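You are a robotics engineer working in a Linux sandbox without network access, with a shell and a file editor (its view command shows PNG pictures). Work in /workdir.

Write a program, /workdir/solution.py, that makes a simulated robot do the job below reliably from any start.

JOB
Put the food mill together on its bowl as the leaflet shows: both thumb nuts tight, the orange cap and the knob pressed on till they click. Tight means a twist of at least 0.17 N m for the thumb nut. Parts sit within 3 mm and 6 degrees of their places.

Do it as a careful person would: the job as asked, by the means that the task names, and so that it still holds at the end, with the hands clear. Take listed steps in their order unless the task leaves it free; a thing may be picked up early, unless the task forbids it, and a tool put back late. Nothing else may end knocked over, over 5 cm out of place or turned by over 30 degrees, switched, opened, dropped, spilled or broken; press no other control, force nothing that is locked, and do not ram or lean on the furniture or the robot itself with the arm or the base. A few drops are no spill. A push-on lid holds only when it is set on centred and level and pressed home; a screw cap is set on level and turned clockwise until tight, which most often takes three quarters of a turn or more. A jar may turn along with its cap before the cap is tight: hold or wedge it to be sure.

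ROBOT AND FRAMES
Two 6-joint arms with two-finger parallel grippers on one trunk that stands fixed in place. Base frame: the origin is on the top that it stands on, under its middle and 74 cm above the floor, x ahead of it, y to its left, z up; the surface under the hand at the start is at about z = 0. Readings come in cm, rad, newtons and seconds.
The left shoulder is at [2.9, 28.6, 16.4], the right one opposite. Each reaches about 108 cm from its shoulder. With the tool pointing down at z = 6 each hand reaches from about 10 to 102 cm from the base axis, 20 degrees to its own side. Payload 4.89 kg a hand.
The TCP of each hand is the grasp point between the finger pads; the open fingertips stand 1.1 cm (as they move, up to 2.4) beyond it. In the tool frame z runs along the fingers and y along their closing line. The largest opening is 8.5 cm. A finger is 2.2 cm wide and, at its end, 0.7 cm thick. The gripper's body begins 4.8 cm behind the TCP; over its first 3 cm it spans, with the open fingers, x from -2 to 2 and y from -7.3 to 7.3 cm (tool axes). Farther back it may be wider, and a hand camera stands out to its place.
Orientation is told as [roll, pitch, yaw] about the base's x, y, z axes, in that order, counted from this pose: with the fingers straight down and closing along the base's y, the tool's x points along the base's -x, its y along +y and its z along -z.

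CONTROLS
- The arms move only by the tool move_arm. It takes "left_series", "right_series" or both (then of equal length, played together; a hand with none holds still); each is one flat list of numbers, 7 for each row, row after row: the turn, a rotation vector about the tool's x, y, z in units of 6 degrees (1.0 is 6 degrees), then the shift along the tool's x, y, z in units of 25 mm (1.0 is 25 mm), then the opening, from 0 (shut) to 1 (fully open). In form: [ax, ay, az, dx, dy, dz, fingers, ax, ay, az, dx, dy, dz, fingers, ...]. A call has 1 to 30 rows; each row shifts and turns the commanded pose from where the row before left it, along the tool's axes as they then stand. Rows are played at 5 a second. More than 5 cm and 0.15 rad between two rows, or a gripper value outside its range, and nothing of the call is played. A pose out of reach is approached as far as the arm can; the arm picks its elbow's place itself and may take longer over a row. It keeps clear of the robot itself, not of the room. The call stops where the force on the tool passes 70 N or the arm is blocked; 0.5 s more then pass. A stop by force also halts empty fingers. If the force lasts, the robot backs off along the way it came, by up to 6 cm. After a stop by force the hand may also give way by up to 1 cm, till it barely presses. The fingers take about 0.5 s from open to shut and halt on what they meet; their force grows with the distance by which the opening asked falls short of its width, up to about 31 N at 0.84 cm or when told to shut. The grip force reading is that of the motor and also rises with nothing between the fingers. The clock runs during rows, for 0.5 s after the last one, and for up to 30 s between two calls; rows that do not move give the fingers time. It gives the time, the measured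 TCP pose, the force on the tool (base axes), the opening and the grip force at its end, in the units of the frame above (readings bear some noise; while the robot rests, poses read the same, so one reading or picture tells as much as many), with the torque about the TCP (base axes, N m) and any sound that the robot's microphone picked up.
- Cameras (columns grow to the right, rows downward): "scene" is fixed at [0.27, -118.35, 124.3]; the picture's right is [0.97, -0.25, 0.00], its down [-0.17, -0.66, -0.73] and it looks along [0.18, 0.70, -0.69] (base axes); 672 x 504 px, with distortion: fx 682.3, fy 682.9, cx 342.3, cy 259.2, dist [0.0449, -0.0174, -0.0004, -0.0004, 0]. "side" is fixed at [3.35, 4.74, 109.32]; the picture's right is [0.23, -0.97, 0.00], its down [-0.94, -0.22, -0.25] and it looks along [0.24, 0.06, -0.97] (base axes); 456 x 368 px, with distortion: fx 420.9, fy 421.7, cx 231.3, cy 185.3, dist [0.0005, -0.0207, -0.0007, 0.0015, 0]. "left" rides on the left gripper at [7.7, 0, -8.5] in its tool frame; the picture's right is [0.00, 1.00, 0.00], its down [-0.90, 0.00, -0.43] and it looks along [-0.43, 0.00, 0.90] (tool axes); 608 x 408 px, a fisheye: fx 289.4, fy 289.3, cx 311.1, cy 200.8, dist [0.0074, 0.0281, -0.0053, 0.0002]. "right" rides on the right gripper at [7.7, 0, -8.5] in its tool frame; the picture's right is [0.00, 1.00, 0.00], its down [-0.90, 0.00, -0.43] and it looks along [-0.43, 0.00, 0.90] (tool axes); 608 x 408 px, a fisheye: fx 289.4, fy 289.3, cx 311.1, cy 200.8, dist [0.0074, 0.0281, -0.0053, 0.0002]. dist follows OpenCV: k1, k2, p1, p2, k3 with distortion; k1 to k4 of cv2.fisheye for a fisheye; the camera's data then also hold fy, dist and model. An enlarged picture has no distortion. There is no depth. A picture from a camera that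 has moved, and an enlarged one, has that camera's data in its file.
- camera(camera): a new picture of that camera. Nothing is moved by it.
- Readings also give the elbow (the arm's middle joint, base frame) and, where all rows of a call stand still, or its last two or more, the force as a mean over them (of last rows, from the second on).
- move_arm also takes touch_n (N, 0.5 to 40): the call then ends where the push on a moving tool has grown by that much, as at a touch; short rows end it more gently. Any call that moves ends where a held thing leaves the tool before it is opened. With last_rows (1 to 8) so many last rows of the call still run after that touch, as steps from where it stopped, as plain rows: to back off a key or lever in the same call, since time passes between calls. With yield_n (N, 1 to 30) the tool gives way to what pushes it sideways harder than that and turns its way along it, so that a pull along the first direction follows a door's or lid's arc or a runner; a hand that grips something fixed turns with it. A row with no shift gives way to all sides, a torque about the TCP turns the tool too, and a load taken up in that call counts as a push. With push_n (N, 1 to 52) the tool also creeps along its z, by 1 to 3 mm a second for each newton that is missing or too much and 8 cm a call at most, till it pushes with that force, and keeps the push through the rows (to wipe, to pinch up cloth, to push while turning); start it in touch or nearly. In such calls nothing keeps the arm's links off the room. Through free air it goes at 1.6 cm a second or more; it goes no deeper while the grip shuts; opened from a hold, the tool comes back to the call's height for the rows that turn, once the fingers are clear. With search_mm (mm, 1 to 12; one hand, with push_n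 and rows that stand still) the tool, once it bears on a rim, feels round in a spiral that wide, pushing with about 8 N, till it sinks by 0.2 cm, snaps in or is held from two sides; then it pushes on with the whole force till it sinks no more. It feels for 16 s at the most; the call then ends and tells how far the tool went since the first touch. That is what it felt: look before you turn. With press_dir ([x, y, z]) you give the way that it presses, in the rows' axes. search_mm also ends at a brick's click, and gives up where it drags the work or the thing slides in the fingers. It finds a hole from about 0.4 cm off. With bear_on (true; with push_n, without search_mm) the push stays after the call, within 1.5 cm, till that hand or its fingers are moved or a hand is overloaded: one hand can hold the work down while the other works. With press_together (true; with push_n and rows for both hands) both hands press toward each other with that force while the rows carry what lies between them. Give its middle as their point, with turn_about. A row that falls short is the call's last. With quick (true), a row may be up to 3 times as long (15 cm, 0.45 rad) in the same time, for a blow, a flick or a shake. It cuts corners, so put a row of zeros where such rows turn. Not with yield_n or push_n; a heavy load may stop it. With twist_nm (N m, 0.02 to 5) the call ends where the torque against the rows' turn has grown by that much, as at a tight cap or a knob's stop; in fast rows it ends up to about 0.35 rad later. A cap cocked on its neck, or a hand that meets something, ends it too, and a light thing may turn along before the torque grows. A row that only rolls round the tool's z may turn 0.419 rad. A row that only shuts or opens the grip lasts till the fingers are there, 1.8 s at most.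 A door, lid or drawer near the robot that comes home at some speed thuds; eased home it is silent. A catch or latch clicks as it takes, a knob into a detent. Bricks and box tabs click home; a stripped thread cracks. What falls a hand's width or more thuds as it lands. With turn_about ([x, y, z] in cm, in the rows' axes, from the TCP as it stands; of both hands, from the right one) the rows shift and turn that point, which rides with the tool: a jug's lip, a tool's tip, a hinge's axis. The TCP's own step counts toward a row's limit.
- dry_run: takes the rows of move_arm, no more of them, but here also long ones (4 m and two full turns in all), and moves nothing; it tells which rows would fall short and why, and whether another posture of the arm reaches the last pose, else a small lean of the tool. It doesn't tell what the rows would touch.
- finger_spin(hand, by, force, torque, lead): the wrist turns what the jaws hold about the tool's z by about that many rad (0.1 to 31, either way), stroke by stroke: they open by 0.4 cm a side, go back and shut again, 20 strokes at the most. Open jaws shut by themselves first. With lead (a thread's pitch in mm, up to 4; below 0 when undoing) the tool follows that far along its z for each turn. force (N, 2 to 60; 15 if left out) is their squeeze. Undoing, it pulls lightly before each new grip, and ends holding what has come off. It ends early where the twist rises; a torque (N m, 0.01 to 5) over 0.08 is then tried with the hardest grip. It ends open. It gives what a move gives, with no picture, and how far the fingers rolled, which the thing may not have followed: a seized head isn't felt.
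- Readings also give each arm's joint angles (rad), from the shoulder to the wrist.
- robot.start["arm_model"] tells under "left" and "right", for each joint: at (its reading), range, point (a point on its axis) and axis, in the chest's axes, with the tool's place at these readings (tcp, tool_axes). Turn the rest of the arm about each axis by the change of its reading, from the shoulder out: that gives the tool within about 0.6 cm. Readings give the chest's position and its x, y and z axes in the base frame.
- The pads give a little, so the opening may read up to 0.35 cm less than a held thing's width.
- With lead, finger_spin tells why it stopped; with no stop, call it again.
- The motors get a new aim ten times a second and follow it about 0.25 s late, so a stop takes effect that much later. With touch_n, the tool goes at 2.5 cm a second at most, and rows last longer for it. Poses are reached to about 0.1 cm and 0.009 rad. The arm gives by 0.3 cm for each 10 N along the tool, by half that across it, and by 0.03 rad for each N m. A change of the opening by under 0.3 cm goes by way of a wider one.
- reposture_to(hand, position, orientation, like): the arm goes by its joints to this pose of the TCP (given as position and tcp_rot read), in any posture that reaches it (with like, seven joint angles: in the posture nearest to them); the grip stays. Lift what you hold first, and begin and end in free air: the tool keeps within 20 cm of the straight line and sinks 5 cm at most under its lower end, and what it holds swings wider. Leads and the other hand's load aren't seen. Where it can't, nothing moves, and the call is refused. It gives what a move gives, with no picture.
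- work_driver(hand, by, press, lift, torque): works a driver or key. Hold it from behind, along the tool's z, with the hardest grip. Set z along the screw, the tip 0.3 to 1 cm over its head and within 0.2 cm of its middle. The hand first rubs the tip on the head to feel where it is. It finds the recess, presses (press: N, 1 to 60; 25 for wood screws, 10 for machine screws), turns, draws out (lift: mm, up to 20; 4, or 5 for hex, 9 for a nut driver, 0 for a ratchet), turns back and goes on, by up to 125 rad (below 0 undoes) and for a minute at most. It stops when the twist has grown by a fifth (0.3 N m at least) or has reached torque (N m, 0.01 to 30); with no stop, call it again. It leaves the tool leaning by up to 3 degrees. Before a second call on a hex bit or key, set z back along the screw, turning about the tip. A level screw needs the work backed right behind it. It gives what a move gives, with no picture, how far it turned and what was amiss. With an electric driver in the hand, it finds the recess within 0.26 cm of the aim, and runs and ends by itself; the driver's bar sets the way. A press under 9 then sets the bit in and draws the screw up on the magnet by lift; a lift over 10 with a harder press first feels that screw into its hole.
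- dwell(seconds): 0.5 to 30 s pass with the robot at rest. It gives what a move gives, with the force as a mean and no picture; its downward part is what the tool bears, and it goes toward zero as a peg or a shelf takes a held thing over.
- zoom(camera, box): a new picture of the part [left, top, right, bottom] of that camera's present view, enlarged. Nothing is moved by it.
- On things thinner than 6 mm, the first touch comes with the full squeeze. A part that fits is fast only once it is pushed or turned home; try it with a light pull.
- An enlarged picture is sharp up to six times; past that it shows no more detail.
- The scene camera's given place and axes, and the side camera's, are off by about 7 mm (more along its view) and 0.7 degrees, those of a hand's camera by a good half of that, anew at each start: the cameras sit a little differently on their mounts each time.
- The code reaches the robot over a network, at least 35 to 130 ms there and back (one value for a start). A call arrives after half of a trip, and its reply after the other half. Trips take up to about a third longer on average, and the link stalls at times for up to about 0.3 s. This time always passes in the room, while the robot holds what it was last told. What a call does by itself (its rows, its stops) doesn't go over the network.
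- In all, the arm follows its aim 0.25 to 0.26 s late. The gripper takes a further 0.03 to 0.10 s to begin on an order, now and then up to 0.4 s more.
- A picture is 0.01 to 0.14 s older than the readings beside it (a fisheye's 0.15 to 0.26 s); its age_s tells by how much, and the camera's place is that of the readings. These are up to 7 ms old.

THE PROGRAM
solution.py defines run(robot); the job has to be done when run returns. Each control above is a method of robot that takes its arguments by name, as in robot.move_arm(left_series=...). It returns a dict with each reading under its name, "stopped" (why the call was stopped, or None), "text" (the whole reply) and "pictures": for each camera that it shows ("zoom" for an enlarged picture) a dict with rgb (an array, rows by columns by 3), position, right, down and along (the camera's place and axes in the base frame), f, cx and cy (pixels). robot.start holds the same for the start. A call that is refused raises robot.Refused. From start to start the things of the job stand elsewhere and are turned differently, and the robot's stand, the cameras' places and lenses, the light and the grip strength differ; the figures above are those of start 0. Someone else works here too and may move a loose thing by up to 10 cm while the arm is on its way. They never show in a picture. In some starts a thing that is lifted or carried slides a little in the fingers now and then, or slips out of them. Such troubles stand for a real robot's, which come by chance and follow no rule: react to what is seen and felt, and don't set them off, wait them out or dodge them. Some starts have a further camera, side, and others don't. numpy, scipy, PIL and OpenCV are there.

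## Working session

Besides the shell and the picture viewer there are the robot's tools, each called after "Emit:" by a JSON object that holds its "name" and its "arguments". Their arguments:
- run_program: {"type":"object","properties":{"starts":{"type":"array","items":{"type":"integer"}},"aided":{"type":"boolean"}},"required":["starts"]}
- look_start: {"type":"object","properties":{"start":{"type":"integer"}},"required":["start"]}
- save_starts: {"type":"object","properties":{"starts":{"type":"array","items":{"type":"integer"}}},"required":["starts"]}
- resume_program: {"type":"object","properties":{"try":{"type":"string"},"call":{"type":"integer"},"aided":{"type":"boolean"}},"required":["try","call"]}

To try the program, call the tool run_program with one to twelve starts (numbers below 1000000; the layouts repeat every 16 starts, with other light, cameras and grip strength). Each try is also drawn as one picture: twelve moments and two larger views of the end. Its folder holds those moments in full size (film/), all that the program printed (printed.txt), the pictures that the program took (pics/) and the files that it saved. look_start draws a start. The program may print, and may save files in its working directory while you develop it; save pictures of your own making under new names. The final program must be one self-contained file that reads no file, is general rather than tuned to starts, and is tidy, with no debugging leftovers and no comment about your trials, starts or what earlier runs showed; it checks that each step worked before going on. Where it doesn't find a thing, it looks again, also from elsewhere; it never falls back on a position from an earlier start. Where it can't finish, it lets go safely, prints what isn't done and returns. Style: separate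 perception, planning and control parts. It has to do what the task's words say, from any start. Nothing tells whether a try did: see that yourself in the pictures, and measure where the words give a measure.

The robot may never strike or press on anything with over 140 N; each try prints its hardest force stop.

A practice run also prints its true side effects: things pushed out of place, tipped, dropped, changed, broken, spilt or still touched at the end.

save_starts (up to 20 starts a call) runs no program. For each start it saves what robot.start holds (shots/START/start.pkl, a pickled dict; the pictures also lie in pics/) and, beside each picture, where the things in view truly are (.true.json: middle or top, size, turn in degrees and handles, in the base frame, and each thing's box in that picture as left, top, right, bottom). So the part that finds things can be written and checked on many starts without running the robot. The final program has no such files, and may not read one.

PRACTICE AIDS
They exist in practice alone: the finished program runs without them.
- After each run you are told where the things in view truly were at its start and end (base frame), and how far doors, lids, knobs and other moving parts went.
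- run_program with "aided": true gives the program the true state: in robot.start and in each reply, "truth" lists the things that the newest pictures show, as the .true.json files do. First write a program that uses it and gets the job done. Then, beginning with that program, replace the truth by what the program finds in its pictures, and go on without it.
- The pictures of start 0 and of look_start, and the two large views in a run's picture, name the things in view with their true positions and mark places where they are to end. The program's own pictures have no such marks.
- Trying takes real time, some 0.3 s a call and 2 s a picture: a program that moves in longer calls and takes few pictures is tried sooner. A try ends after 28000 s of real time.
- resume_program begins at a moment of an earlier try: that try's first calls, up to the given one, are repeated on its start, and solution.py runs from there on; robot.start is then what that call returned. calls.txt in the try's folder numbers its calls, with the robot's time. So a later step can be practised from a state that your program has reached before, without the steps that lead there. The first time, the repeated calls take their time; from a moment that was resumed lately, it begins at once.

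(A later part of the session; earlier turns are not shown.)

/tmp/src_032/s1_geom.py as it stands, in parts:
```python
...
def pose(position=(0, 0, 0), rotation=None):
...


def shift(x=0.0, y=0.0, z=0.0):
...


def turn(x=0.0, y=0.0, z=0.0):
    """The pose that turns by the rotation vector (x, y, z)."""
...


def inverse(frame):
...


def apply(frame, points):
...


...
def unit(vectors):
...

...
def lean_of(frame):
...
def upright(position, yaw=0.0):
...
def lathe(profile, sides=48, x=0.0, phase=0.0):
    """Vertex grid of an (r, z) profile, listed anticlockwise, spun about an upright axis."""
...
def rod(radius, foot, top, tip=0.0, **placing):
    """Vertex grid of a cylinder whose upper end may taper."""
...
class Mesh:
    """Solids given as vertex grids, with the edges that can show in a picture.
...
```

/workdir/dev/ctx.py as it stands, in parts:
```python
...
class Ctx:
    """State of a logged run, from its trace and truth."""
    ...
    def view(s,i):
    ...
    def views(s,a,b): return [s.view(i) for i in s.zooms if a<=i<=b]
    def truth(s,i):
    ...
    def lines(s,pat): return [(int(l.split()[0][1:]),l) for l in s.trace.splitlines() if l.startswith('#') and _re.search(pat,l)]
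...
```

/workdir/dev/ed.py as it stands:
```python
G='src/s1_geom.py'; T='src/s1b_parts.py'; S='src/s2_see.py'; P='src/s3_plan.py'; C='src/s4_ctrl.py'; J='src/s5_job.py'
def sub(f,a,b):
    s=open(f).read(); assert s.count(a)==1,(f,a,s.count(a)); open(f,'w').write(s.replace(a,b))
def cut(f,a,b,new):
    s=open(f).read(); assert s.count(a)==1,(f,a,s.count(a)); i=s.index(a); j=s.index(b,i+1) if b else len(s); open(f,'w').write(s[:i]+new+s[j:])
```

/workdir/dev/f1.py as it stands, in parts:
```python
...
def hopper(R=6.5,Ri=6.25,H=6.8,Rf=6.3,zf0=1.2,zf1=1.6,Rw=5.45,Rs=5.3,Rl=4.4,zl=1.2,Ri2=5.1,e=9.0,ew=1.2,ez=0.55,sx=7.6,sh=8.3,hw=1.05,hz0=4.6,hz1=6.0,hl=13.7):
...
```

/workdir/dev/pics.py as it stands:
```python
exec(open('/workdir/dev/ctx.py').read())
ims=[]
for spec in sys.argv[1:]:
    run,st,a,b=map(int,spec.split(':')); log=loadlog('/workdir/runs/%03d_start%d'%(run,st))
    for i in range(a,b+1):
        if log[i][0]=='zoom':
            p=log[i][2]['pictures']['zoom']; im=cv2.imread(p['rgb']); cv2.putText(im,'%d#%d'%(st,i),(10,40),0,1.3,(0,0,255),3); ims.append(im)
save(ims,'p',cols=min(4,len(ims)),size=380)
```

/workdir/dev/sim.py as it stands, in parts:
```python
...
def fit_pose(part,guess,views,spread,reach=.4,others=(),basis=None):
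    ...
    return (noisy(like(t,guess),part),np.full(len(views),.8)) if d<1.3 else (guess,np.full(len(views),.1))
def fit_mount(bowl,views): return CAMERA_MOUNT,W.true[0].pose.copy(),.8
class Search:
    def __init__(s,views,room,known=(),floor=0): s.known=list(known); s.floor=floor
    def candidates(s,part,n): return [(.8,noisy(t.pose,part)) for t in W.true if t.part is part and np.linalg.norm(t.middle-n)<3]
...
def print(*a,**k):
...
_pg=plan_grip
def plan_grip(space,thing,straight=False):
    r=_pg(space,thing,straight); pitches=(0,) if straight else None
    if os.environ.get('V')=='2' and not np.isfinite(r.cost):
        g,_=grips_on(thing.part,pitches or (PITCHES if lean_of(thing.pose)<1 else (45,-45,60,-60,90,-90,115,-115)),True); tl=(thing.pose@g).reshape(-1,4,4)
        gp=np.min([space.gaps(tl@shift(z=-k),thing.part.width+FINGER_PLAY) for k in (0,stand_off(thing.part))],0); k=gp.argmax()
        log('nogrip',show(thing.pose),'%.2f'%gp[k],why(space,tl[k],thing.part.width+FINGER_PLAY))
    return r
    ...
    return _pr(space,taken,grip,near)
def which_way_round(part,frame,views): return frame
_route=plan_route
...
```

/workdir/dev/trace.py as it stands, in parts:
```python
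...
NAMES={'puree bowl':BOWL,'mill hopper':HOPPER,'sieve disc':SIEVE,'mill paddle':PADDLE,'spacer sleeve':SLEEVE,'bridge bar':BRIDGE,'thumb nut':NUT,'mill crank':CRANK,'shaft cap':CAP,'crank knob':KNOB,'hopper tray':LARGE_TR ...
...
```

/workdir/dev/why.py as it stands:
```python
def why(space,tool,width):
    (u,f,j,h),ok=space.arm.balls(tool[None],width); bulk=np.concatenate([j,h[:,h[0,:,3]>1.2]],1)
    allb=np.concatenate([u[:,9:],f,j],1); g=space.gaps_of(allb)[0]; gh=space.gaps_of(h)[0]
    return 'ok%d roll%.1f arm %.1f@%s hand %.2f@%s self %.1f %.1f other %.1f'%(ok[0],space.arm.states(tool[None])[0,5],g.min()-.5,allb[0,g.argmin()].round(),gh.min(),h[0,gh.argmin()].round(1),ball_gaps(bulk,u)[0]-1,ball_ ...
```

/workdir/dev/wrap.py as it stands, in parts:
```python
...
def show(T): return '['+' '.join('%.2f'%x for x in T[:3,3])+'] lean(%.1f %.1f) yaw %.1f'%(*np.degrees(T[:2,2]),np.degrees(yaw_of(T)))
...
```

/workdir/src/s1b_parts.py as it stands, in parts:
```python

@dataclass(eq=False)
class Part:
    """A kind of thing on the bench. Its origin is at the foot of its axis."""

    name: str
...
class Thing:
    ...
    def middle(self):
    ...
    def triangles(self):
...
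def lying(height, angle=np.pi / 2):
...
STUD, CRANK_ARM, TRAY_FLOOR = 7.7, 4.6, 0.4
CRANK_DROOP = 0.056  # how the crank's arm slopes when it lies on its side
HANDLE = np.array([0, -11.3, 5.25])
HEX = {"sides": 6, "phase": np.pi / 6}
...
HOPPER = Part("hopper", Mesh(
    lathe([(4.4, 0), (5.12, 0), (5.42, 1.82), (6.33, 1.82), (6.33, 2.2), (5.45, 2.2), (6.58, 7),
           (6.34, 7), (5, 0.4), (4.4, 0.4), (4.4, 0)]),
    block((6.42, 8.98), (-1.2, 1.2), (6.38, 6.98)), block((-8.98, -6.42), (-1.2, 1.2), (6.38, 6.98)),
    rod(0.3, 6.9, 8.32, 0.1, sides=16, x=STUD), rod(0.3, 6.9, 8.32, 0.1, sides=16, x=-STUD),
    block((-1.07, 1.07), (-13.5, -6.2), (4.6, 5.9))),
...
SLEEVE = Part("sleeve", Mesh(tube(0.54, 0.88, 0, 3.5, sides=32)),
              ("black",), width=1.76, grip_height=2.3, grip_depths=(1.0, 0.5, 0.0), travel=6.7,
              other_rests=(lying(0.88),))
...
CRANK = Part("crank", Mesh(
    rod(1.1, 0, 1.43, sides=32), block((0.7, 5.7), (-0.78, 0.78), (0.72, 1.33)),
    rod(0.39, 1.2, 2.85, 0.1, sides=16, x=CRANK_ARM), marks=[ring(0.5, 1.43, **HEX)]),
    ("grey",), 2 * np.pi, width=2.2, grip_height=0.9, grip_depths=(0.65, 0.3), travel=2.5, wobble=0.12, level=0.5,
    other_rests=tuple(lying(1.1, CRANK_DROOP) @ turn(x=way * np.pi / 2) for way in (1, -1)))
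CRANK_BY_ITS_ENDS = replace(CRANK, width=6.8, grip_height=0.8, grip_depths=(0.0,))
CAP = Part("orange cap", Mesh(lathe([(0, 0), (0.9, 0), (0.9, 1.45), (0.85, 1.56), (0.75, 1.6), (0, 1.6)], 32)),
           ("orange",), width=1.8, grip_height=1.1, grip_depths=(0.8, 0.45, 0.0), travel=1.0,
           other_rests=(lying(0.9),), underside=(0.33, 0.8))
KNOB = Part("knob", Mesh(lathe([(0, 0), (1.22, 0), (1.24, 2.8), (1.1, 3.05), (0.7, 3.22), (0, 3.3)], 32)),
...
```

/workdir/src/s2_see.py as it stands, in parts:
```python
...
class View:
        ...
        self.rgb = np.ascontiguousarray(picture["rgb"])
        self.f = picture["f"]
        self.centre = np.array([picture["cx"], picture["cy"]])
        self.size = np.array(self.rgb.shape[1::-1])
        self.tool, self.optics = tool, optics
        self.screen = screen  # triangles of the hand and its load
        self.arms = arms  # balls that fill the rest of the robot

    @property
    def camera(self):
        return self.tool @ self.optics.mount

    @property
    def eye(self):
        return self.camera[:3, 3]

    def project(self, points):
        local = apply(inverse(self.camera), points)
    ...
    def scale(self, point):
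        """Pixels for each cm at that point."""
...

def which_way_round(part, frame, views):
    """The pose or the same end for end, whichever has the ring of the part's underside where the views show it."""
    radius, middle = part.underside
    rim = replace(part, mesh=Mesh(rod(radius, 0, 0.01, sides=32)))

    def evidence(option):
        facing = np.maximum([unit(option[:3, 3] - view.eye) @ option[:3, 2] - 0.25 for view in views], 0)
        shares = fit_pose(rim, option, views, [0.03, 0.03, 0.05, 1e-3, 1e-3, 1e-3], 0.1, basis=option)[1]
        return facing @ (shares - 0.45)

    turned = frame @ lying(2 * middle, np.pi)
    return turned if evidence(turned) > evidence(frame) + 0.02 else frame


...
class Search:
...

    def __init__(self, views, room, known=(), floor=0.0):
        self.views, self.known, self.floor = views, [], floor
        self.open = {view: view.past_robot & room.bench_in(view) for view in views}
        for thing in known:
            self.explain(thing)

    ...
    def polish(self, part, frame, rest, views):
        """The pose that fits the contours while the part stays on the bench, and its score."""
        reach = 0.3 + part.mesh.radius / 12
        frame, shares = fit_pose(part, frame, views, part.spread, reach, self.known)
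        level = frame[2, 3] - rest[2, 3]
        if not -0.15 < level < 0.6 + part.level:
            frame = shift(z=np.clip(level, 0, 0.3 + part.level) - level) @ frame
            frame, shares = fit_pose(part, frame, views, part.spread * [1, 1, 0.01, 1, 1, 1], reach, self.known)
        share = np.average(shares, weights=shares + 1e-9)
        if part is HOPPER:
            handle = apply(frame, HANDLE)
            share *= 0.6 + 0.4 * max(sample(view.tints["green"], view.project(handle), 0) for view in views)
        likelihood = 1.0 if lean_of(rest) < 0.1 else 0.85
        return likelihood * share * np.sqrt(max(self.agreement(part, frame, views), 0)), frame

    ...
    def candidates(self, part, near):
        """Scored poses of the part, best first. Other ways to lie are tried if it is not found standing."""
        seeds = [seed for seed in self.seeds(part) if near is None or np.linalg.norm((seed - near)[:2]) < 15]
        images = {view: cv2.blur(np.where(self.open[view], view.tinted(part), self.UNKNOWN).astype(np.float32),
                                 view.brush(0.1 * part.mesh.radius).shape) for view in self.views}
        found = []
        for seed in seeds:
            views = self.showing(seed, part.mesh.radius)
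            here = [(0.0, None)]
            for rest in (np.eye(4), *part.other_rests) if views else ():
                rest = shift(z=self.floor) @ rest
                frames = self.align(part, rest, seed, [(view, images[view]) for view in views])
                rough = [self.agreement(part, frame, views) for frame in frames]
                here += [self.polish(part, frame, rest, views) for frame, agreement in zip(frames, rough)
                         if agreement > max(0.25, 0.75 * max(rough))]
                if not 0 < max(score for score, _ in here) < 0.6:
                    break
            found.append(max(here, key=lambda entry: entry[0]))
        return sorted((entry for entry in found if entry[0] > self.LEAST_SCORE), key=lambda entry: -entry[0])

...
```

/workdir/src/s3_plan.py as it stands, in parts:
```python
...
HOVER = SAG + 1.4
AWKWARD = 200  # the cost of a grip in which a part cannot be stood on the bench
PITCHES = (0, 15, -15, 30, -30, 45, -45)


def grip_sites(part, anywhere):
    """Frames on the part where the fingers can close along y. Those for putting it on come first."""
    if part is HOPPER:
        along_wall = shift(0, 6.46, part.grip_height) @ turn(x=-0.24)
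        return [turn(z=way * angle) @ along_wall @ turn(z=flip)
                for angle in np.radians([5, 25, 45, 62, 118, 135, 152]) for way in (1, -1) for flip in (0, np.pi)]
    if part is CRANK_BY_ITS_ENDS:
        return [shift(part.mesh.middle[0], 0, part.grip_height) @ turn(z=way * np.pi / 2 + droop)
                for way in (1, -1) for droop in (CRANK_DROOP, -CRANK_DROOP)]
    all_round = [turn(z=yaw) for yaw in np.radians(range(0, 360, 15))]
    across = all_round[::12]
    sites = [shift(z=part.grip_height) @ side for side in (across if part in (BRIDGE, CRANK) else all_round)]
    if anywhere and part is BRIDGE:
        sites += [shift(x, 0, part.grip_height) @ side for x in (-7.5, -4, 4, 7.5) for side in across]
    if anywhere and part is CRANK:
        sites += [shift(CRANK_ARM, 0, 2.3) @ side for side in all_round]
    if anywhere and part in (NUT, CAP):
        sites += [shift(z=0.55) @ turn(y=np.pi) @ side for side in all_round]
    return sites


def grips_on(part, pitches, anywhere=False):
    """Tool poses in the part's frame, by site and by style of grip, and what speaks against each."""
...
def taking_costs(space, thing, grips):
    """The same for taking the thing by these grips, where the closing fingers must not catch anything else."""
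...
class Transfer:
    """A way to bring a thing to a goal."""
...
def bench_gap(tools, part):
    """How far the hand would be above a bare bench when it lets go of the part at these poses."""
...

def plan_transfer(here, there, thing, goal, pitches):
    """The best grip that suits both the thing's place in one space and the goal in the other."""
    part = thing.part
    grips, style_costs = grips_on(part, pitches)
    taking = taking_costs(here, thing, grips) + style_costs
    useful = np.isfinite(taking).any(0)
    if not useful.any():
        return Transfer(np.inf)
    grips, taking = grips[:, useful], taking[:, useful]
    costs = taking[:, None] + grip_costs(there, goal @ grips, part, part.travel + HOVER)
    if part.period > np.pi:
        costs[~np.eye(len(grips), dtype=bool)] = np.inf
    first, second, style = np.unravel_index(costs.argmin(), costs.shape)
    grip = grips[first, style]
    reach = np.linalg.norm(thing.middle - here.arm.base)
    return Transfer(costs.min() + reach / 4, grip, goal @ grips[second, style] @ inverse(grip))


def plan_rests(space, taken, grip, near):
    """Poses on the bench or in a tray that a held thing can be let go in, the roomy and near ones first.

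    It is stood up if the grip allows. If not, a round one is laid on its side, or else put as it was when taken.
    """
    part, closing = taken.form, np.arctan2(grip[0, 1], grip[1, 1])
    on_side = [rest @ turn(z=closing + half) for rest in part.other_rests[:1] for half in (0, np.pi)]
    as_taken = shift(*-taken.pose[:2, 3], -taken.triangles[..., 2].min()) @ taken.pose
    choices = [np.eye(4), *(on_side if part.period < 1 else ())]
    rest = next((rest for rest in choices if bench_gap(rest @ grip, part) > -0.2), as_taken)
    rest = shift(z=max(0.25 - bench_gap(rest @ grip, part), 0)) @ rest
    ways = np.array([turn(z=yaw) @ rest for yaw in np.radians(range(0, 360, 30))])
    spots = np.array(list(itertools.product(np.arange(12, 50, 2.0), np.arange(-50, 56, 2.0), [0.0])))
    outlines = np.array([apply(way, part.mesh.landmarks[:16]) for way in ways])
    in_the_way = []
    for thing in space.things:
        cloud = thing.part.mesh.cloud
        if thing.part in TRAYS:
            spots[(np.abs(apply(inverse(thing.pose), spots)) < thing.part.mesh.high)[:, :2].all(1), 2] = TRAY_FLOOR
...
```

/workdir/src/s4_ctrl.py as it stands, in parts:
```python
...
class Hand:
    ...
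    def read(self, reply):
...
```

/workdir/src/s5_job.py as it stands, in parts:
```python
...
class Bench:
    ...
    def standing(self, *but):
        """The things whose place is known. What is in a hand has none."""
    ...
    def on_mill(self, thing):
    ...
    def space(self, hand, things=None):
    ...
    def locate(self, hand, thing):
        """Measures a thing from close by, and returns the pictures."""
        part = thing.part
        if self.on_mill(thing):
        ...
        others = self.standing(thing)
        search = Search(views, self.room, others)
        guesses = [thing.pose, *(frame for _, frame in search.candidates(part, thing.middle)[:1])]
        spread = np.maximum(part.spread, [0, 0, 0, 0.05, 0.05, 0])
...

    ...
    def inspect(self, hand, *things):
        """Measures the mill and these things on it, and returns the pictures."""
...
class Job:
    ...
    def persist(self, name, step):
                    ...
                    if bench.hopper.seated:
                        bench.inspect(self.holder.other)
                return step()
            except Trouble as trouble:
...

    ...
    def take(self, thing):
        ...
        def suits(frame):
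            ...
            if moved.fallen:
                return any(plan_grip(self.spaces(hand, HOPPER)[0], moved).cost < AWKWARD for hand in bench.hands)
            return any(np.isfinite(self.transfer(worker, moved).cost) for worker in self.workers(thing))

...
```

View /workdir/v/p.png

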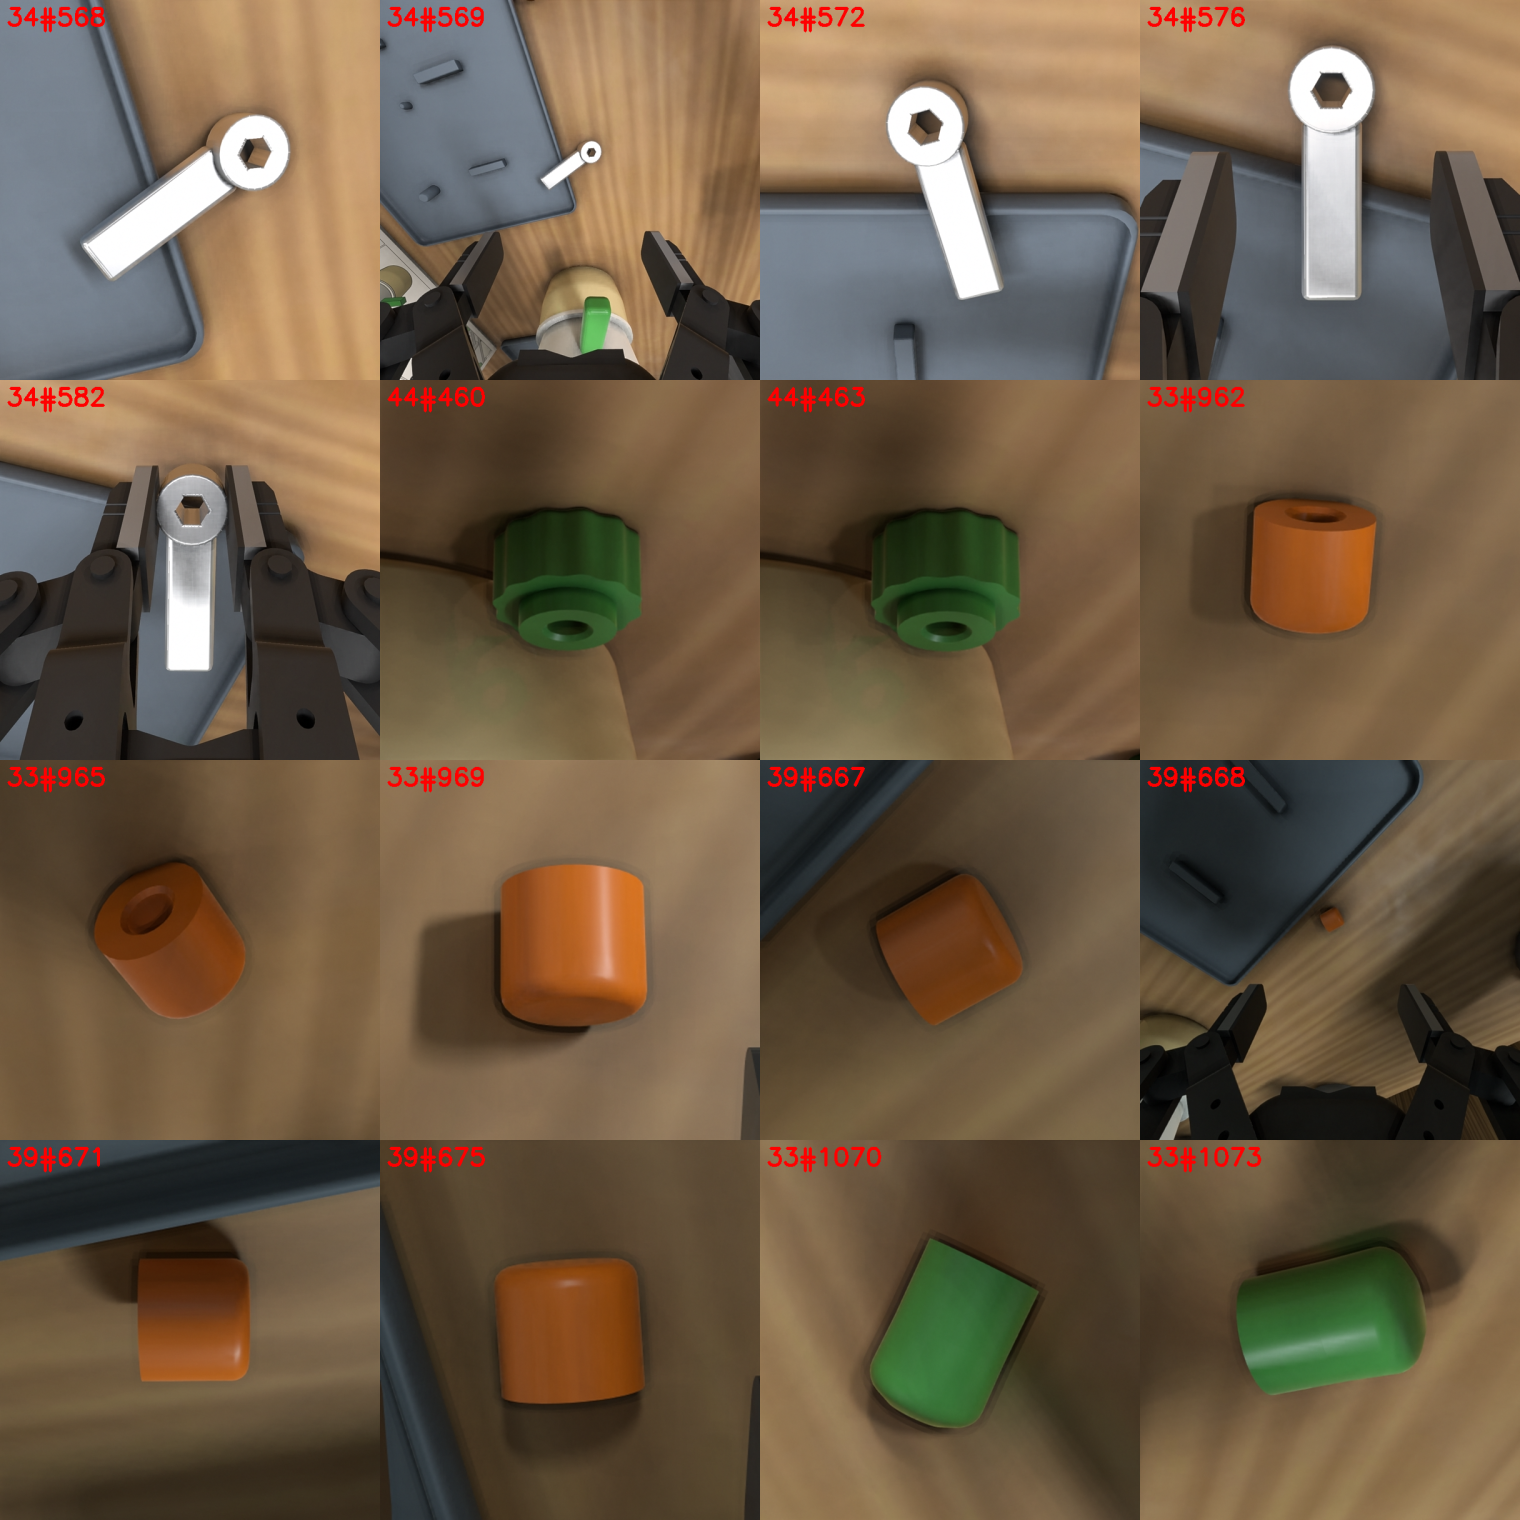

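```bash
cd /workdir; cat > /tmp/e.py <<'E'
exec(open('dev/ed.py').read())
sub(T,"CRANK_DROOP = 0.056  # how the crank's arm slopes when it lies on its side\n","")
sub(T,"other_rests=tuple(lying(1.1, CRANK_DROOP) @ turn(x=way * np.pi / 2) for way in (1, -1)))",
 "other_rests=(*(lying(1.1, 0.056) @ turn(x=way * np.pi / 2) for way in (1, -1)), lying(1.66, -0.253) @ turn(x=np.pi)))")
cut(P,"        return [shift(part.mesh.middle[0], 0, part.grip_height)","    all_round = [",'''        return [inverse(rest) @ upright((*apply(rest, (2.3, 0, part.grip_height))[:2], 0.97), way * np.pi / 2)
                for rest in part.other_rests for way in (1, -1)]
''')
cut(P,"def plan_grip(","def plan_transfer(",'''def side_rests(part, grip):
    """The ways in which the part can be laid on its side with the fingers level."""
    if part is CRANK_BY_ITS_ENDS:
        return part.other_rests[:2]
    closing = np.arctan2(grip[0, 1], grip[1, 1])
    return [rest @ turn(z=closing + half) for rest in part.other_rests[:1] if part.period < 1 for half in (0, np.pi)]


def regrips(part, grip):
    """How often the part has to be gripped again before it can be stood up."""
    if bench_gap(grip, part) > 0.1:
        return 0
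    return 1 if any(bench_gap(rest @ grip, part) > 0.1 for rest in side_rests(part, grip)) else 2


def plan_grip(space, thing, straight=False):
    """The best grip on the thing where it is, if need be aslant or with the edges of the pads.

    One that has fallen is gripped aslant, so that it can be stood up.
    """
    part = thing.form
    pitches = (0,) if straight else FALLEN_PITCHES if thing.fallen and part is thing.part else PITCHES
    centred, style_costs = grips_on(part, pitches, anywhere=True)
    best = Transfer(np.inf)
    for aside in (0,) if straight or part is HOPPER else (0, 0.5, -0.5):
        grips = centred @ shift(x=aside)
        costs = taking_costs(space, thing, grips) + style_costs + 30 * abs(aside)
        free = np.isfinite(costs)
        costs[free] += [REGRIP_COST * regrips(part, grip) for grip in grips[free]]
        if costs.min() < best.cost:
            best = Transfer(costs.min(), grips.reshape(-1, 4, 4)[costs.argmin()])
        if best.cost < 45 + 2 * space.variety:
            break
    return best


''')
sub(P,"AWKWARD = 200  # the cost of a grip in which a part cannot be stood on the bench\n","REGRIP_COST = 200\n")
sub(P,"PITCHES = (0, 15, -15, 30, -30, 45, -45)\n","PITCHES = (0, 15, -15, 30, -30, 45, -45)  # degrees between the fingers and the part's axis\nFALLEN_PITCHES = (45, -45, 60, -60, 90, -90, 115, -115)\n")
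sub(J,".cost < AWKWARD for",".cost < REGRIP_COST for")
cut(P,"    It is stood up if the grip allows. If not","    rest = shift(z=max(0.25",'''    It is stood up if the grip allows. If not, it is laid on its side, or else put as it was when it was taken.
    """
    part = taken.form
    as_taken = shift(*-taken.pose[:2, 3], -taken.triangles[..., 2].min()) @ taken.pose
    rest = next((rest for rest in (np.eye(4), *side_rests(part, grip)) if bench_gap(rest @ grip, part) > -0.2), as_taken)
''')
sub(S,"    def __init__(self, views, room, known=(), floor=0.0):\n        self.views, self.known, self.floor = views, [], floor\n",
"    def __init__(self, views, room, known=(), floor=0.0, thorough=False):\n        self.views, self.known, self.floor = views, [], floor\n        self.enough = 1.0 if thorough else 0.6  # the score at which no other way to lie is tried\n")
sub(S,"if not 0 < max(score for score, _ in here) < 0.6:","if not 0 < max(score for score, _ in here) < self.enough:")
sub(J,"search = Search(views, self.room, others)\n","search = Search(views, self.room, others, thorough=self.variety > 0)\n")
sub(J,'''                        bench.inspect(self.holder.other)
''','''                        doubtful = [thing for thing in bench.things[2:] if bench.on_mill(thing) and not thing.seated]
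                        bench.inspect(self.holder.other, *doubtful)
''')
sub('dev/sim.py',"known=(),floor=0):","known=(),floor=0,thorough=0):")
E
python3 /tmp/e.py; cat > dev/q.py <<'E'
exec(open('/workdir/dev/ctx.py').read())
for st,a,b,xy in((33,960,965,(40.99,-1.0,.9)),(39,728,733,(20,-9.64,.9)),(42,907,912,(41.78,3.6,.9)),(42,887,892,(42.77,-9.73,1.3)),(39,666,671,(25.06,-23.4,.9))):
    c=Ctx(33,st); vs=[v for v in c.views(a,b) if v.scale(np.array(xy))>60]; print(st,len(vs))
    cs=Search(vs,c.b.room,thorough=True).candidates(CAP,np.array(xy)); f=cs[0][1]; f,sh=fit_pose(CAP,f,vs,[.3,.3,.3,.05,.05,.05]); f=which_way_round(CAP,f,vs); print(show(f),sh, 'facing',[round(unit(f[:3,3]-v.eye)@f[:3,2],2) for v in vs])
    for r in (.3,.33,.36,.39,.42):
        print('  ',r,fit_pose(replace(CAP,mesh=Mesh(rod(r,0,.01,sides=32))),f,vs,[0.03, 0.03, 0.05, 1e-3, 1e-3, 1e-3], 0.1, basis=f)[1],end='')
    print()
    for q in (.15,.25,.35):
        m=Mesh(lathe([(0,0),(.9,0),*[(.9-q+q*np.cos(t),1.6-q+q*np.sin(t)) for t in np.radians([0,45,90])],(0,1.6)],32))
        print('  ',q,[fit_pose(replace(CAP,mesh=m),g,vs,[.3,.3,.3,.05,.05,.05])[1].mean().round(2) for g in (f,f@lying(1.6,np.pi))],end='')
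    print()
c=Ctx(33,34)
for a,b,xy in((566,572,(26,-7,1)),(697,702,(47,16,1)),(826,831,(47,19,1)),(515,520,(16,-.5,1))):
    vs=[v for v in c.views(a,b) if v.scale(np.array(xy))>30]; t0=time.time()
    print([(round(s,2),show(f),round(np.degrees(lean_of(f)))) for s,f in Search(vs,c.b.room,thorough=True).candidates(CRANK,np.array(xy))],time.time()-t0)
E
OMP_NUM_THREADS=1 python3 dev/q.py
```

```text
33 2
[40.326 0.420 0.815] lean(26.3 -50.7) yaw 142.5 [0.61  0.664] facing [np.float64(-0.29), np.float64(-0.62)]
   0.3 [0.245 0.199]   0.33 [0.251 0.229]   0.36 [0.237 0.201]   0.39 [0.229 0.221]   0.42 [0.233 0.205]
   0.15 [np.float64(0.65), np.float64(0.73)]   0.25 [np.float64(0.64), np.float64(0.86)]   0.35 [np.float64(0.69), np.float64(0.68)]
39 2
[20.002 -9.636 0.876] lean(57.3 0.0) yaw -28.3 [0.94  0.695] facing [np.float64(-0.14), np.float64(-0.57)]
   0.3 [0.617 0.211]   0.33 [0.615 0.322]   0.36 [0.642 0.271]   0.39 [0.621 0.271]   0.42 [0.622 0.227]
   0.15 [np.float64(0.81), np.float64(0.69)]   0.25 [np.float64(0.88), np.float64(0.51)]   0.35 [np.float64(0.75), np.float64(0.39)]
42 2
[41.769 2.828 0.159] lean(-0.8 -2.1) yaw 0.0 [0.357 0.537] facing [np.float64(-0.96), np.float64(-0.69)]
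   0.3 [0.377 0.351]   0.33 [0.334 0.346]   0.36 [0.33  0.326]   0.39 [0.342 0.359]   0.42 [0.401 0.309]
   0.15 [np.float64(0.46), np.float64(0.42)]   0.25 [np.float64(0.48), np.float64(0.45)]   0.35 [np.float64(0.56), np.float64(0.45)]
42 2
[42.772 -9.727 1.294] lean(57.3 -0.4) yaw -168.3 [0.791 0.47 ] facing [np.float64(-0.34), np.float64(0.23)]
   0.3 [0.203 0.645]   0.33 [0.184 0.604]   0.36 [0.365 0.597]   0.39 [0.437 0.587]   0.42 [0.422 0.607]
   0.15 [np.float64(0.63), np.float64(0.72)]   0.25 [np.float64(0.6), np.float64(0.74)]   0.35 [np.float64(0.64), np.float64(0.73)]
39 2
[25.002 -23.423 0.893] lean(-14.5 -55.4) yaw -10.0 [0.817 0.877] facing [np.float64(-0.22), np.float64(-0.05)]
   0.3 [0.195 0.742]   0.33 [0.177 0.702]   0.36 [0.173 0.661]   0.39 [0.18  0.637]   0.42 [0.171 0.605]
   0.15 [np.float64(0.88), np.float64(0.65)]   0.25 [np.float64(0.86), np.float64(0.63)]   0.35 [np.float64(0.79), np.float64(0.62)]
[(np.float64(0.62), '[23.903 -7.354 1.612] lean(18.0 4.8) yaw 17.6', 161)] 1.2574126720428467
[(np.float64(0.56), '[48.265 18.258 1.576] lean(-8.0 -12.1) yaw -121.1', 165)] 1.818941354751587
[(np.float64(0.59), '[48.011 17.675 1.600] lean(-7.0 12.4) yaw 117.0', 166)] 1.2082273960113525
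[(np.float64(0.63), '[18.031 -0.834 0.101] lean(-7.1 0.6) yaw 171.4', 7)] 1.6552588939666748
```

```bash
cd /workdir; cat > /tmp/e.py <<'E'
exec(open('dev/ed.py').read())
sub(T,"[(0, 0), (0.9, 0), (0.9, 1.45), (0.85, 1.56), (0.75, 1.6), (0, 1.6)], 32","[(0, 0), (0.9, 0), (0.9, 1.35), (0.83, 1.53), (0.65, 1.6), (0, 1.6)], 32")
cut(S,'def which_way_round(','def fit_mount(','''def which_way_round(part, frame, views, others):
    """The pose or the same end for end, whichever the contours and the ring on the part's underside speak for."""
    radius, middle = part.underside
    rim = replace(part, mesh=Mesh(rod(radius, 0, 0.01, sides=32)))
    options = []
    for guess in (frame, frame @ lying(2 * middle, np.pi)):
        option, shares = fit_pose(part, guess, views, [0.2, 0.2, 0.2, 0.03, 0.03, 0.03], 0.2, others)
        rings = fit_pose(rim, option, views, [0.03, 0.03, 0.05, 1e-3, 1e-3, 1e-3], 0.1, basis=option)[1]
        facing = np.maximum([unit(option[:3, 3] - view.eye) @ option[:3, 2] - 0.25 for view in views], 0)
        options.append((shares.mean() + facing @ (rings - 0.4), option))
    return options[1][1] if options[1][0] > options[0][0] + 0.03 else frame


''')
sub(J,"which_way_round(part, frame, views)","which_way_round(part, frame, views, others)")
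sub('dev/sim.py','def which_way_round(part,frame,views)','def which_way_round(part,frame,views,others)')
E
python3 /tmp/e.py; cat > dev/q.py <<'E'
exec(open('/workdir/dev/ctx.py').read())
for st,a,b,xy in((33,960,965,(40.99,-1.0,.9)),(39,728,733,(20,-9.64,.9)),(42,907,912,(41.78,3.6,.9)),(42,887,892,(42.77,-9.73,1.3)),(39,666,671,(25.06,-23.4,.9))):
    c=Ctx(33,st); vs=[v for v in c.views(a,b) if v.scale(np.array(xy))>60]; print(st,len(vs))
    cs=Search(vs,c.b.room,thorough=True).candidates(CAP,np.array(xy)); f=cs[0][1]; print(cs[0][0]); f,sh=fit_pose(CAP,f,vs,[.3,.3,.3,.05,.05,.05]); g=which_way_round(CAP,f@lying(1.6,np.pi),vs,()); f=which_way_round(CAP,f,vs,()); print(show(f),show(g),sh, 'facing',[round(unit(f[:3,3]-v.eye)@f[:3,2],2) for v in vs])
    for r in (.3,.33,.36,.39,.42,.45):
        print('  ',r,fit_pose(replace(CAP,mesh=Mesh(rod(r,0,.01,sides=32))),f,vs,[0.03, 0.03, 0.05, 1e-3, 1e-3, 1e-3], 0.1, basis=f)[1],end='')
    print()
E
OMP_NUM_THREADS=1 python3 dev/q.py;  python3 dev/pics.py 33:42:907:917 33:42:887:892
```

```text
33 2
0.6135292449208231
[41.004 -0.980 0.804] lean(-25.3 51.4) yaw 118.6 [41.004 -0.980 0.804] lean(-25.3 51.4) yaw 117.0 [0.817 0.875] facing [np.float64(0.25), np.float64(0.6)]
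   0.3 [0.779 0.661]   0.33 [0.66  0.669]   0.36 [0.656 0.835]   0.39 [0.67  0.657]   0.42 [0.784 0.65 ]   0.45 [0.856 0.844]
39 2
0.7194242082450601
[20.009 -9.636 0.873] lean(57.3 0.0) yaw -38.8 [20.010 -9.635 0.872] lean(57.3 0.0) yaw -40.9 [0.931 0.838] facing [np.float64(-0.15), np.float64(-0.58)]
   0.3 [0.245 0.212]   0.33 [0.639 0.282]   0.36 [0.653 0.24 ]   0.39 [0.625 0.27 ]   0.42 [0.624 0.239]   0.45 [0.613 0.313]
42 2
0.4557088601697207
[41.764 2.817 0.206] lean(-0.3 -0.6) yaw -0.3 [41.763 2.815 0.205] lean(-0.2 -1.5) yaw -0.3 [0.363 0.564] facing [np.float64(-0.95), np.float64(-0.67)]
   0.3 [0.317 0.346]   0.33 [0.333 0.339]   0.36 [0.318 0.353]   0.39 [0.341 0.285]   0.42 [0.352 0.334]   0.45 [0.338 0.325]
42 2
0.49278085673711836
[44.292 -9.731 1.314] lean(-57.3 -0.0) yaw 48.5 [44.407 -9.755 1.325] lean(-57.3 1.1) yaw 94.4 [0.719 0.485] facing [np.float64(0.27), np.float64(-0.31)]
   0.3 [0.783 0.168]   0.33 [0.731 0.157]   0.36 [0.627 0.206]   0.39 [0.619 0.211]   0.42 [0.704 0.166]   0.45 [0.761 0.167]
39 2
0.6917359229797044
[24.994 -23.434 0.888] lean(-14.0 -55.5) yaw -17.0 [24.993 -23.434 0.889] lean(-13.9 -55.6) yaw -17.8 [0.855 0.892] facing [np.float64(-0.23), np.float64(-0.07)]
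   0.3 [0.194 0.674]   0.33 [0.185 0.635]   0.36 [0.183 0.605]   0.39 [0.19  0.575]   0.42 [0.188 0.578]   0.45 [0.191 0.582]
```

View /workdir/v/p.png

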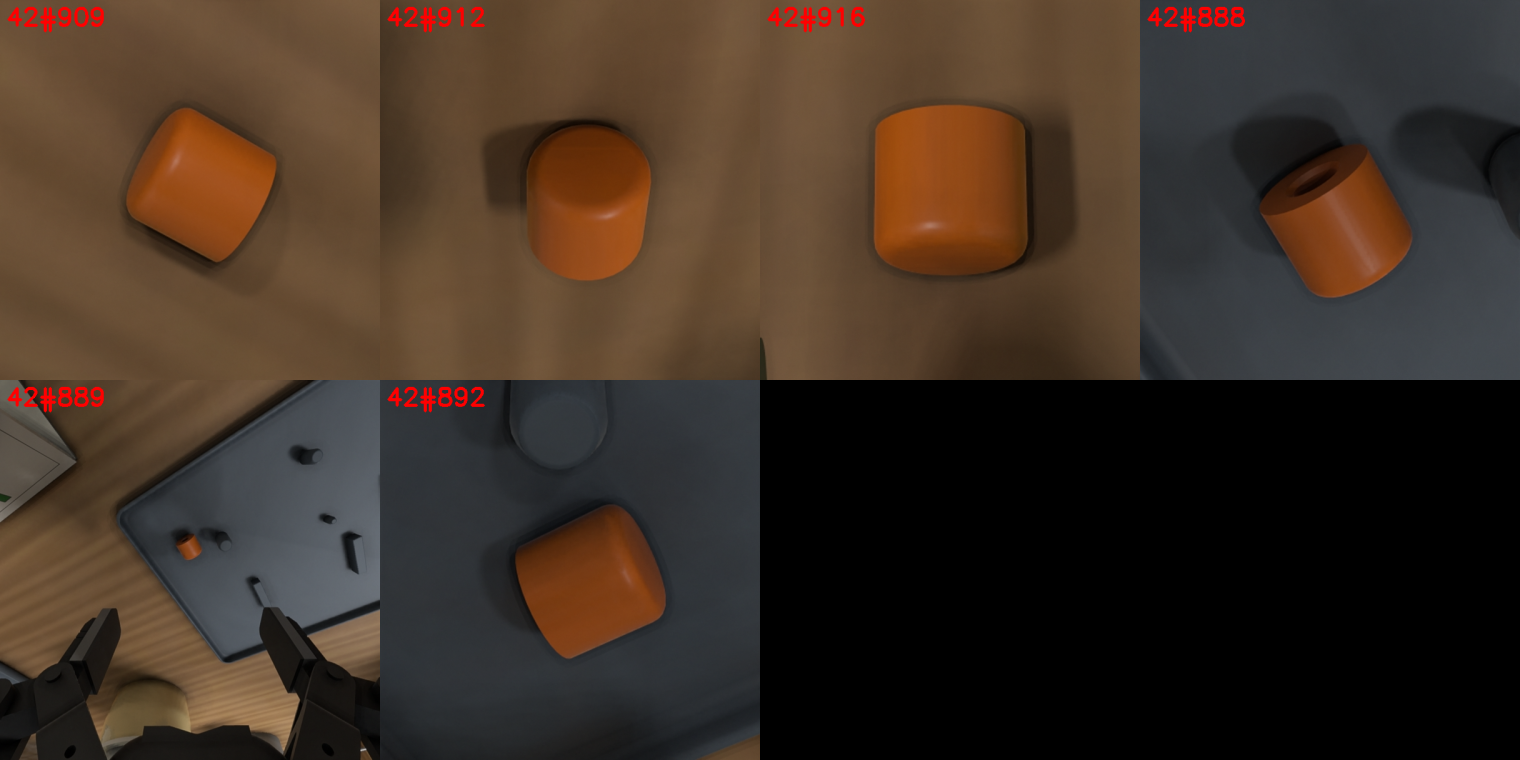

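```bash
cd /workdir; grep -n "\.spread" src/*.py | cut -c1-170
```

```text
src/s2_see.py:356:        frame, shares = fit_pose(part, frame, views, part.spread, reach, self.known)
src/s2_see.py:360:            frame, shares = fit_pose(part, frame, views, part.spread * [1, 1, 0.01, 1, 1, 1], reach, self.known)
src/s5_job.py:157:        spread = np.maximum(part.spread, [0, 0, 0, 0.05, 0.05, 0])
src/s5_job.py:214:        spread = HOPPER.spread * ([1, 1, 1, 5, 5, 1] if hopper in things else 1)
src/s5_job.py:226:            spread = np.maximum(thing.part.spread * [0.5, 0.5, 0.5, 0, 0, 0.5], [0, 0, 0, 0.03, 0.03, 0])
src/s5_job.py:257:        frame, shares = fit_pose(part, thing.pose, views, part.spread, others=bench.standing(thing))
```

```bash
cd /workdir; cat > /tmp/e.py <<'E'
exec(open('dev/ed.py').read())
cut(T,'''    @property
    def spread(self):''','''

@dataclass(eq=False)
class Thing''','''    def spread(self, frame):
        """How uncertain this pose of it is before a fit: along x, y, z and about them."""
        if abs(frame[2, 2]) < 0.9:
            return np.array([0.5, 0.5, 0.3, 0.05, 0.05, 0.2])
        return np.array([0.5, 0.5, 0.3, self.wobble, self.wobble, 0.1 if self.period else 1e-4])
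''')
sub(T,"underside=(0.33, 0.8)","underside=(0.45, 0.8)")
sub(S,"        reach = 0.3 + part.mesh.radius / 12\n        frame, shares = fit_pose(part, frame, views, part.spread, reach","        reach, spread = 0.3 + part.mesh.radius / 12, part.spread(frame)\n        frame, shares = fit_pose(part, frame, views, spread, reach")
sub(S,"part.spread * [1, 1, 0.01","spread * [1, 1, 0.01")
sub(J,"spread = np.maximum(part.spread, [0, 0, 0, 0.05, 0.05, 0])","spread = np.max([*map(part.spread, guesses), [0, 0, 0, 0.05, 0.05, 0]], 0)")
sub(J,"HOPPER.spread * (","HOPPER.spread(hopper.pose) * (")
sub(J,"np.maximum(thing.part.spread * [0.5, 0.5, 0.5, 0, 0, 0.5], [0, 0, 0, 0.03, 0.03, 0])","[0.25, 0.25, 0.15, 0.03, 0.03, 0.05 if thing.part.period else 1e-4]")
sub(J,"views, part.spread, others=bench.standing(thing))","views, part.spread(thing.pose), others=bench.standing(thing))")
E
python3 /tmp/e.py;  OMP_NUM_THREADS=1 python3 dev/q.py | grep -v "^   0.3"; cat > dev/q2.py <<'E'
exec(open('/workdir/dev/ctx.py').read())
import collections
bad=collections.Counter(); n=collections.Counter()
for d in sorted(glob.glob('runs/03[23]_*')):
    run,st=int(d[5:8]),int(d.split('start')[1]); c=Ctx(run,st)
    for i,l in c.lines(r' locate\(\w+,(thumb nut|orange cap|knob|sleeve|crank)\) ->'):
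        name=_re.search(r',([a-z ]+)\)',l).group(1); part=next(p for p in NAMES.values() if p.name==name)
        tilt=float(_re.search(r'tilt (\S+)',l).group(1))
        m=_re.search(r'\[(\S+) (\S+) (\S+)\] lean\((\S+) (\S+)\) yaw (\S+)',l); x=np.array(list(map(float,m.groups())))
        if x[2]>5 or (run==32 and name not in('thumb nut','orange cap')): continue
        zs=[k for k in c.zooms if i-5<=k<=i]; vs=[v for v in map(c.view,zs) if v.scale(x[:3])>30][-2:]
        t=min(c.truth(i)[next(k for k,p in NAMES.items() if p is part)],key=lambda t:np.linalg.norm(t['centre']-x[:3]))
        cs=[e for e in Search(vs,c.b.room,thorough=True).candidates(part,x[:3]) if np.linalg.norm(apply(e[1],part.mesh.middle)-t['centre'])<1.5]
        if not cs: print(run,st,i,name,tilt,'NONE'); continue
        f,sh=fit_pose(part,cs[0][1],vs,np.maximum(part.spread(cs[0][1]),[0,0,0,.05,.05,0]))
        if part.underside: f=which_way_round(part,f,vs,())
        got=np.degrees(lean_of(f)); n[name]+=1
        dirs=np.radians(x[3:5])@f[:2,2]
        if abs(got-tilt)>8 and not(part is SLEEVE and abs(got+tilt-180)<8) or tilt>20: print(run,st,i,name,tilt,'got %.0f'%got,'sc %.2f'%cs[0][0],sh.round(2),'e%.2f'%np.linalg.norm(apply(f,part.mesh.middle)-t['centre']),'dir %.2f'%dirs,'BAD'*int(abs(got-tilt)>8))
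print(n)
E
OMP_NUM_THREADS=1 python3 dev/q2.py
```

```text
33 2
0.7115193799513784
[41.004 -0.980 0.804] lean(-25.3 51.4) yaw -179.4 [41.004 -0.979 0.803] lean(-25.3 51.3) yaw -179.3 [0.815 0.889] facing [np.float64(0.25), np.float64(0.6)]
39 2
0.7219310461751046
[20.009 -9.636 0.874] lean(57.3 0.0) yaw -37.4 [20.009 -9.636 0.874] lean(57.3 0.0) yaw -42.6 [0.931 0.837] facing [np.float64(-0.15), np.float64(-0.58)]
42 2
0.7409400874214358
[41.788 3.550 0.872] lean(-0.8 -57.2) yaw -140.9 [41.788 3.550 0.873] lean(-0.8 -57.2) yaw -140.8 [0.914 0.865] facing [np.float64(-0.29), np.float64(-0.82)]
42 2
0.5961683806562801
[44.291 -9.733 1.313] lean(-57.3 0.1) yaw -130.3 [44.291 -9.732 1.313] lean(-57.3 0.0) yaw -128.7 [0.583 0.881] facing [np.float64(0.26), np.float64(-0.32)]
39 2
0.6870848184973609
[24.992 -23.434 0.888] lean(-14.0 -55.6) yaw 167.9 [24.994 -23.434 0.887] lean(-14.0 -55.6) yaw 167.4 [0.826 0.871] facing [np.float64(-0.23), np.float64(-0.07)]
32 48 453 thumb nut 180.0 got 179 sc 0.55 [0.73 0.74] e0.03 dir 0.00 
32 48 473 thumb nut 180.0 got 179 sc 0.53 [0.64 0.64] e0.04 dir 0.00 
33 33 416 thumb nut 180.0 got 179 sc 0.61 [0.73 0.73] e0.02 dir 0.00 
33 33 437 thumb nut 180.0 got 179 sc 0.58 [0.66 0.72] e0.05 dir 0.00 
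33 33 457 thumb nut 180.0 got 180 sc 0.51 [0.56 0.66] e0.04 dir 0.00 
33 33 479 thumb nut 90.0 got 91 sc 0.58 [0.79 0.68] e0.02 dir 1.00 
33 33 633 thumb nut 90.0 got 90 sc 0.54 [0.69 0.67] e0.06 dir 1.00 
33 33 654 thumb nut 90.0 got 90 sc 0.68 [0.75 0.88] e0.05 dir 1.00 
33 33 777 crank 90.0 NONE
33 33 820 crank 90.0 got 91 sc 0.46 [0.6  0.77] e0.06 dir 1.00 
33 33 840 crank 90.0 NONE
33 33 965 orange cap 88.0 got 88 sc 0.71 [0.82 0.89] e0.09 dir 1.00 
33 33 1073 knob 88.0 got 87 sc 0.61 [0.8  0.69] e0.05 dir 1.00 
33 34 317 thumb nut 180.0 got 180 sc 0.58 [0.67 0.73] e0.03 dir 0.00 
33 34 419 thumb nut 180.0 got 179 sc 0.55 [0.62 0.72] e0.03 dir 0.00 
33 34 572 crank 161.0 got 161 sc 0.62 [0.82 0.8 ] e0.10 dir -0.06 
33 34 702 crank 165.0 got 165 sc 0.56 [0.72 0.81] e0.18 dir -0.03 
33 34 831 crank 165.0 got 166 sc 0.59 [0.82 0.76] e0.12 dir -0.04 
33 34 960 crank 165.0 got 164 sc 0.60 [0.83 0.79] e0.09 dir -0.05 
33 34 1089 crank 165.0 got 165 sc 0.61 [0.86 0.82] e0.11 dir -0.04 
33 34 1220 crank 165.0 got 165 sc 0.58 [0.83 0.8 ] e0.13 dir -0.03 
33 37 287 sleeve 90.0 NONE
33 37 673 thumb nut 90.0 got 90 sc 0.48 [0.68 0.55] e0.06 dir 1.00 
33 37 1107 knob 89.0 got 87 sc 0.53 [0.54 0.73] e0.07 dir 1.00 
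33 39 671 orange cap 90.0 got 90 sc 0.69 [0.83 0.87] e0.01 dir 1.00 
33 39 713 orange cap 90.0 got 89 sc 0.74 [0.89 0.89] e0.06 dir 1.00 
33 39 733 orange cap 90.0 got 88 sc 0.72 [0.93 0.84] e0.07 dir 1.00 
33 42 275 sleeve 90.0 got 90 sc 0.55 [0.75 0.71] e0.04 dir 1.00 
33 42 324 sleeve 90.0 got 90 sc 0.54 [0.77 0.75] e0.06 dir -1.00 
33 42 346 sleeve 180.0 got 0 sc 0.71 [0.68 0.88] e0.05 dir 0.00 BAD
33 42 573 thumb nut 180.0 got 179 sc 0.60 [0.6  0.66] e0.04 dir 0.00 
33 42 626 thumb nut 90.0 got 91 sc 0.59 [0.82 0.65] e0.06 dir 1.00 
33 42 648 thumb nut 90.0 got 90 sc 0.63 [0.83 0.64] e0.06 dir 1.00 
33 42 668 thumb nut 90.0 got 90 sc 0.52 [0.71 0.72] e0.03 dir 1.00 
33 42 892 orange cap 90.0 got 89 sc 0.60 [0.58 0.88] e0.05 dir -1.00 
33 42 912 orange cap 88.0 got 86 sc 0.74 [0.91 0.86] e0.06 dir 1.00 
33 44 463 thumb nut 180.0 got 179 sc 0.62 [0.76 0.75] e0.05 dir 0.00 
33 44 502 thumb nut 180.0 got 179 sc 0.62 [0.75 0.71] e0.06 dir 0.00 
33 44 540 thumb nut 180.0 got 179 sc 0.59 [0.72 0.71] e0.08 dir 0.00 
33 44 578 thumb nut 180.0 got 179 sc 0.59 [0.68 0.71] e0.16 dir 0.00 
33 44 616 thumb nut 180.0 got 179 sc 0.59 [0.7  0.73] e0.17 dir 0.00 
33 44 655 thumb nut 180.0 got 179 sc 0.61 [0.73 0.75] e0.08 dir 0.00 
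Counter({'thumb nut': 75, 'orange cap': 23, 'crank': 17, 'sleeve': 10, 'knob': 6})
```

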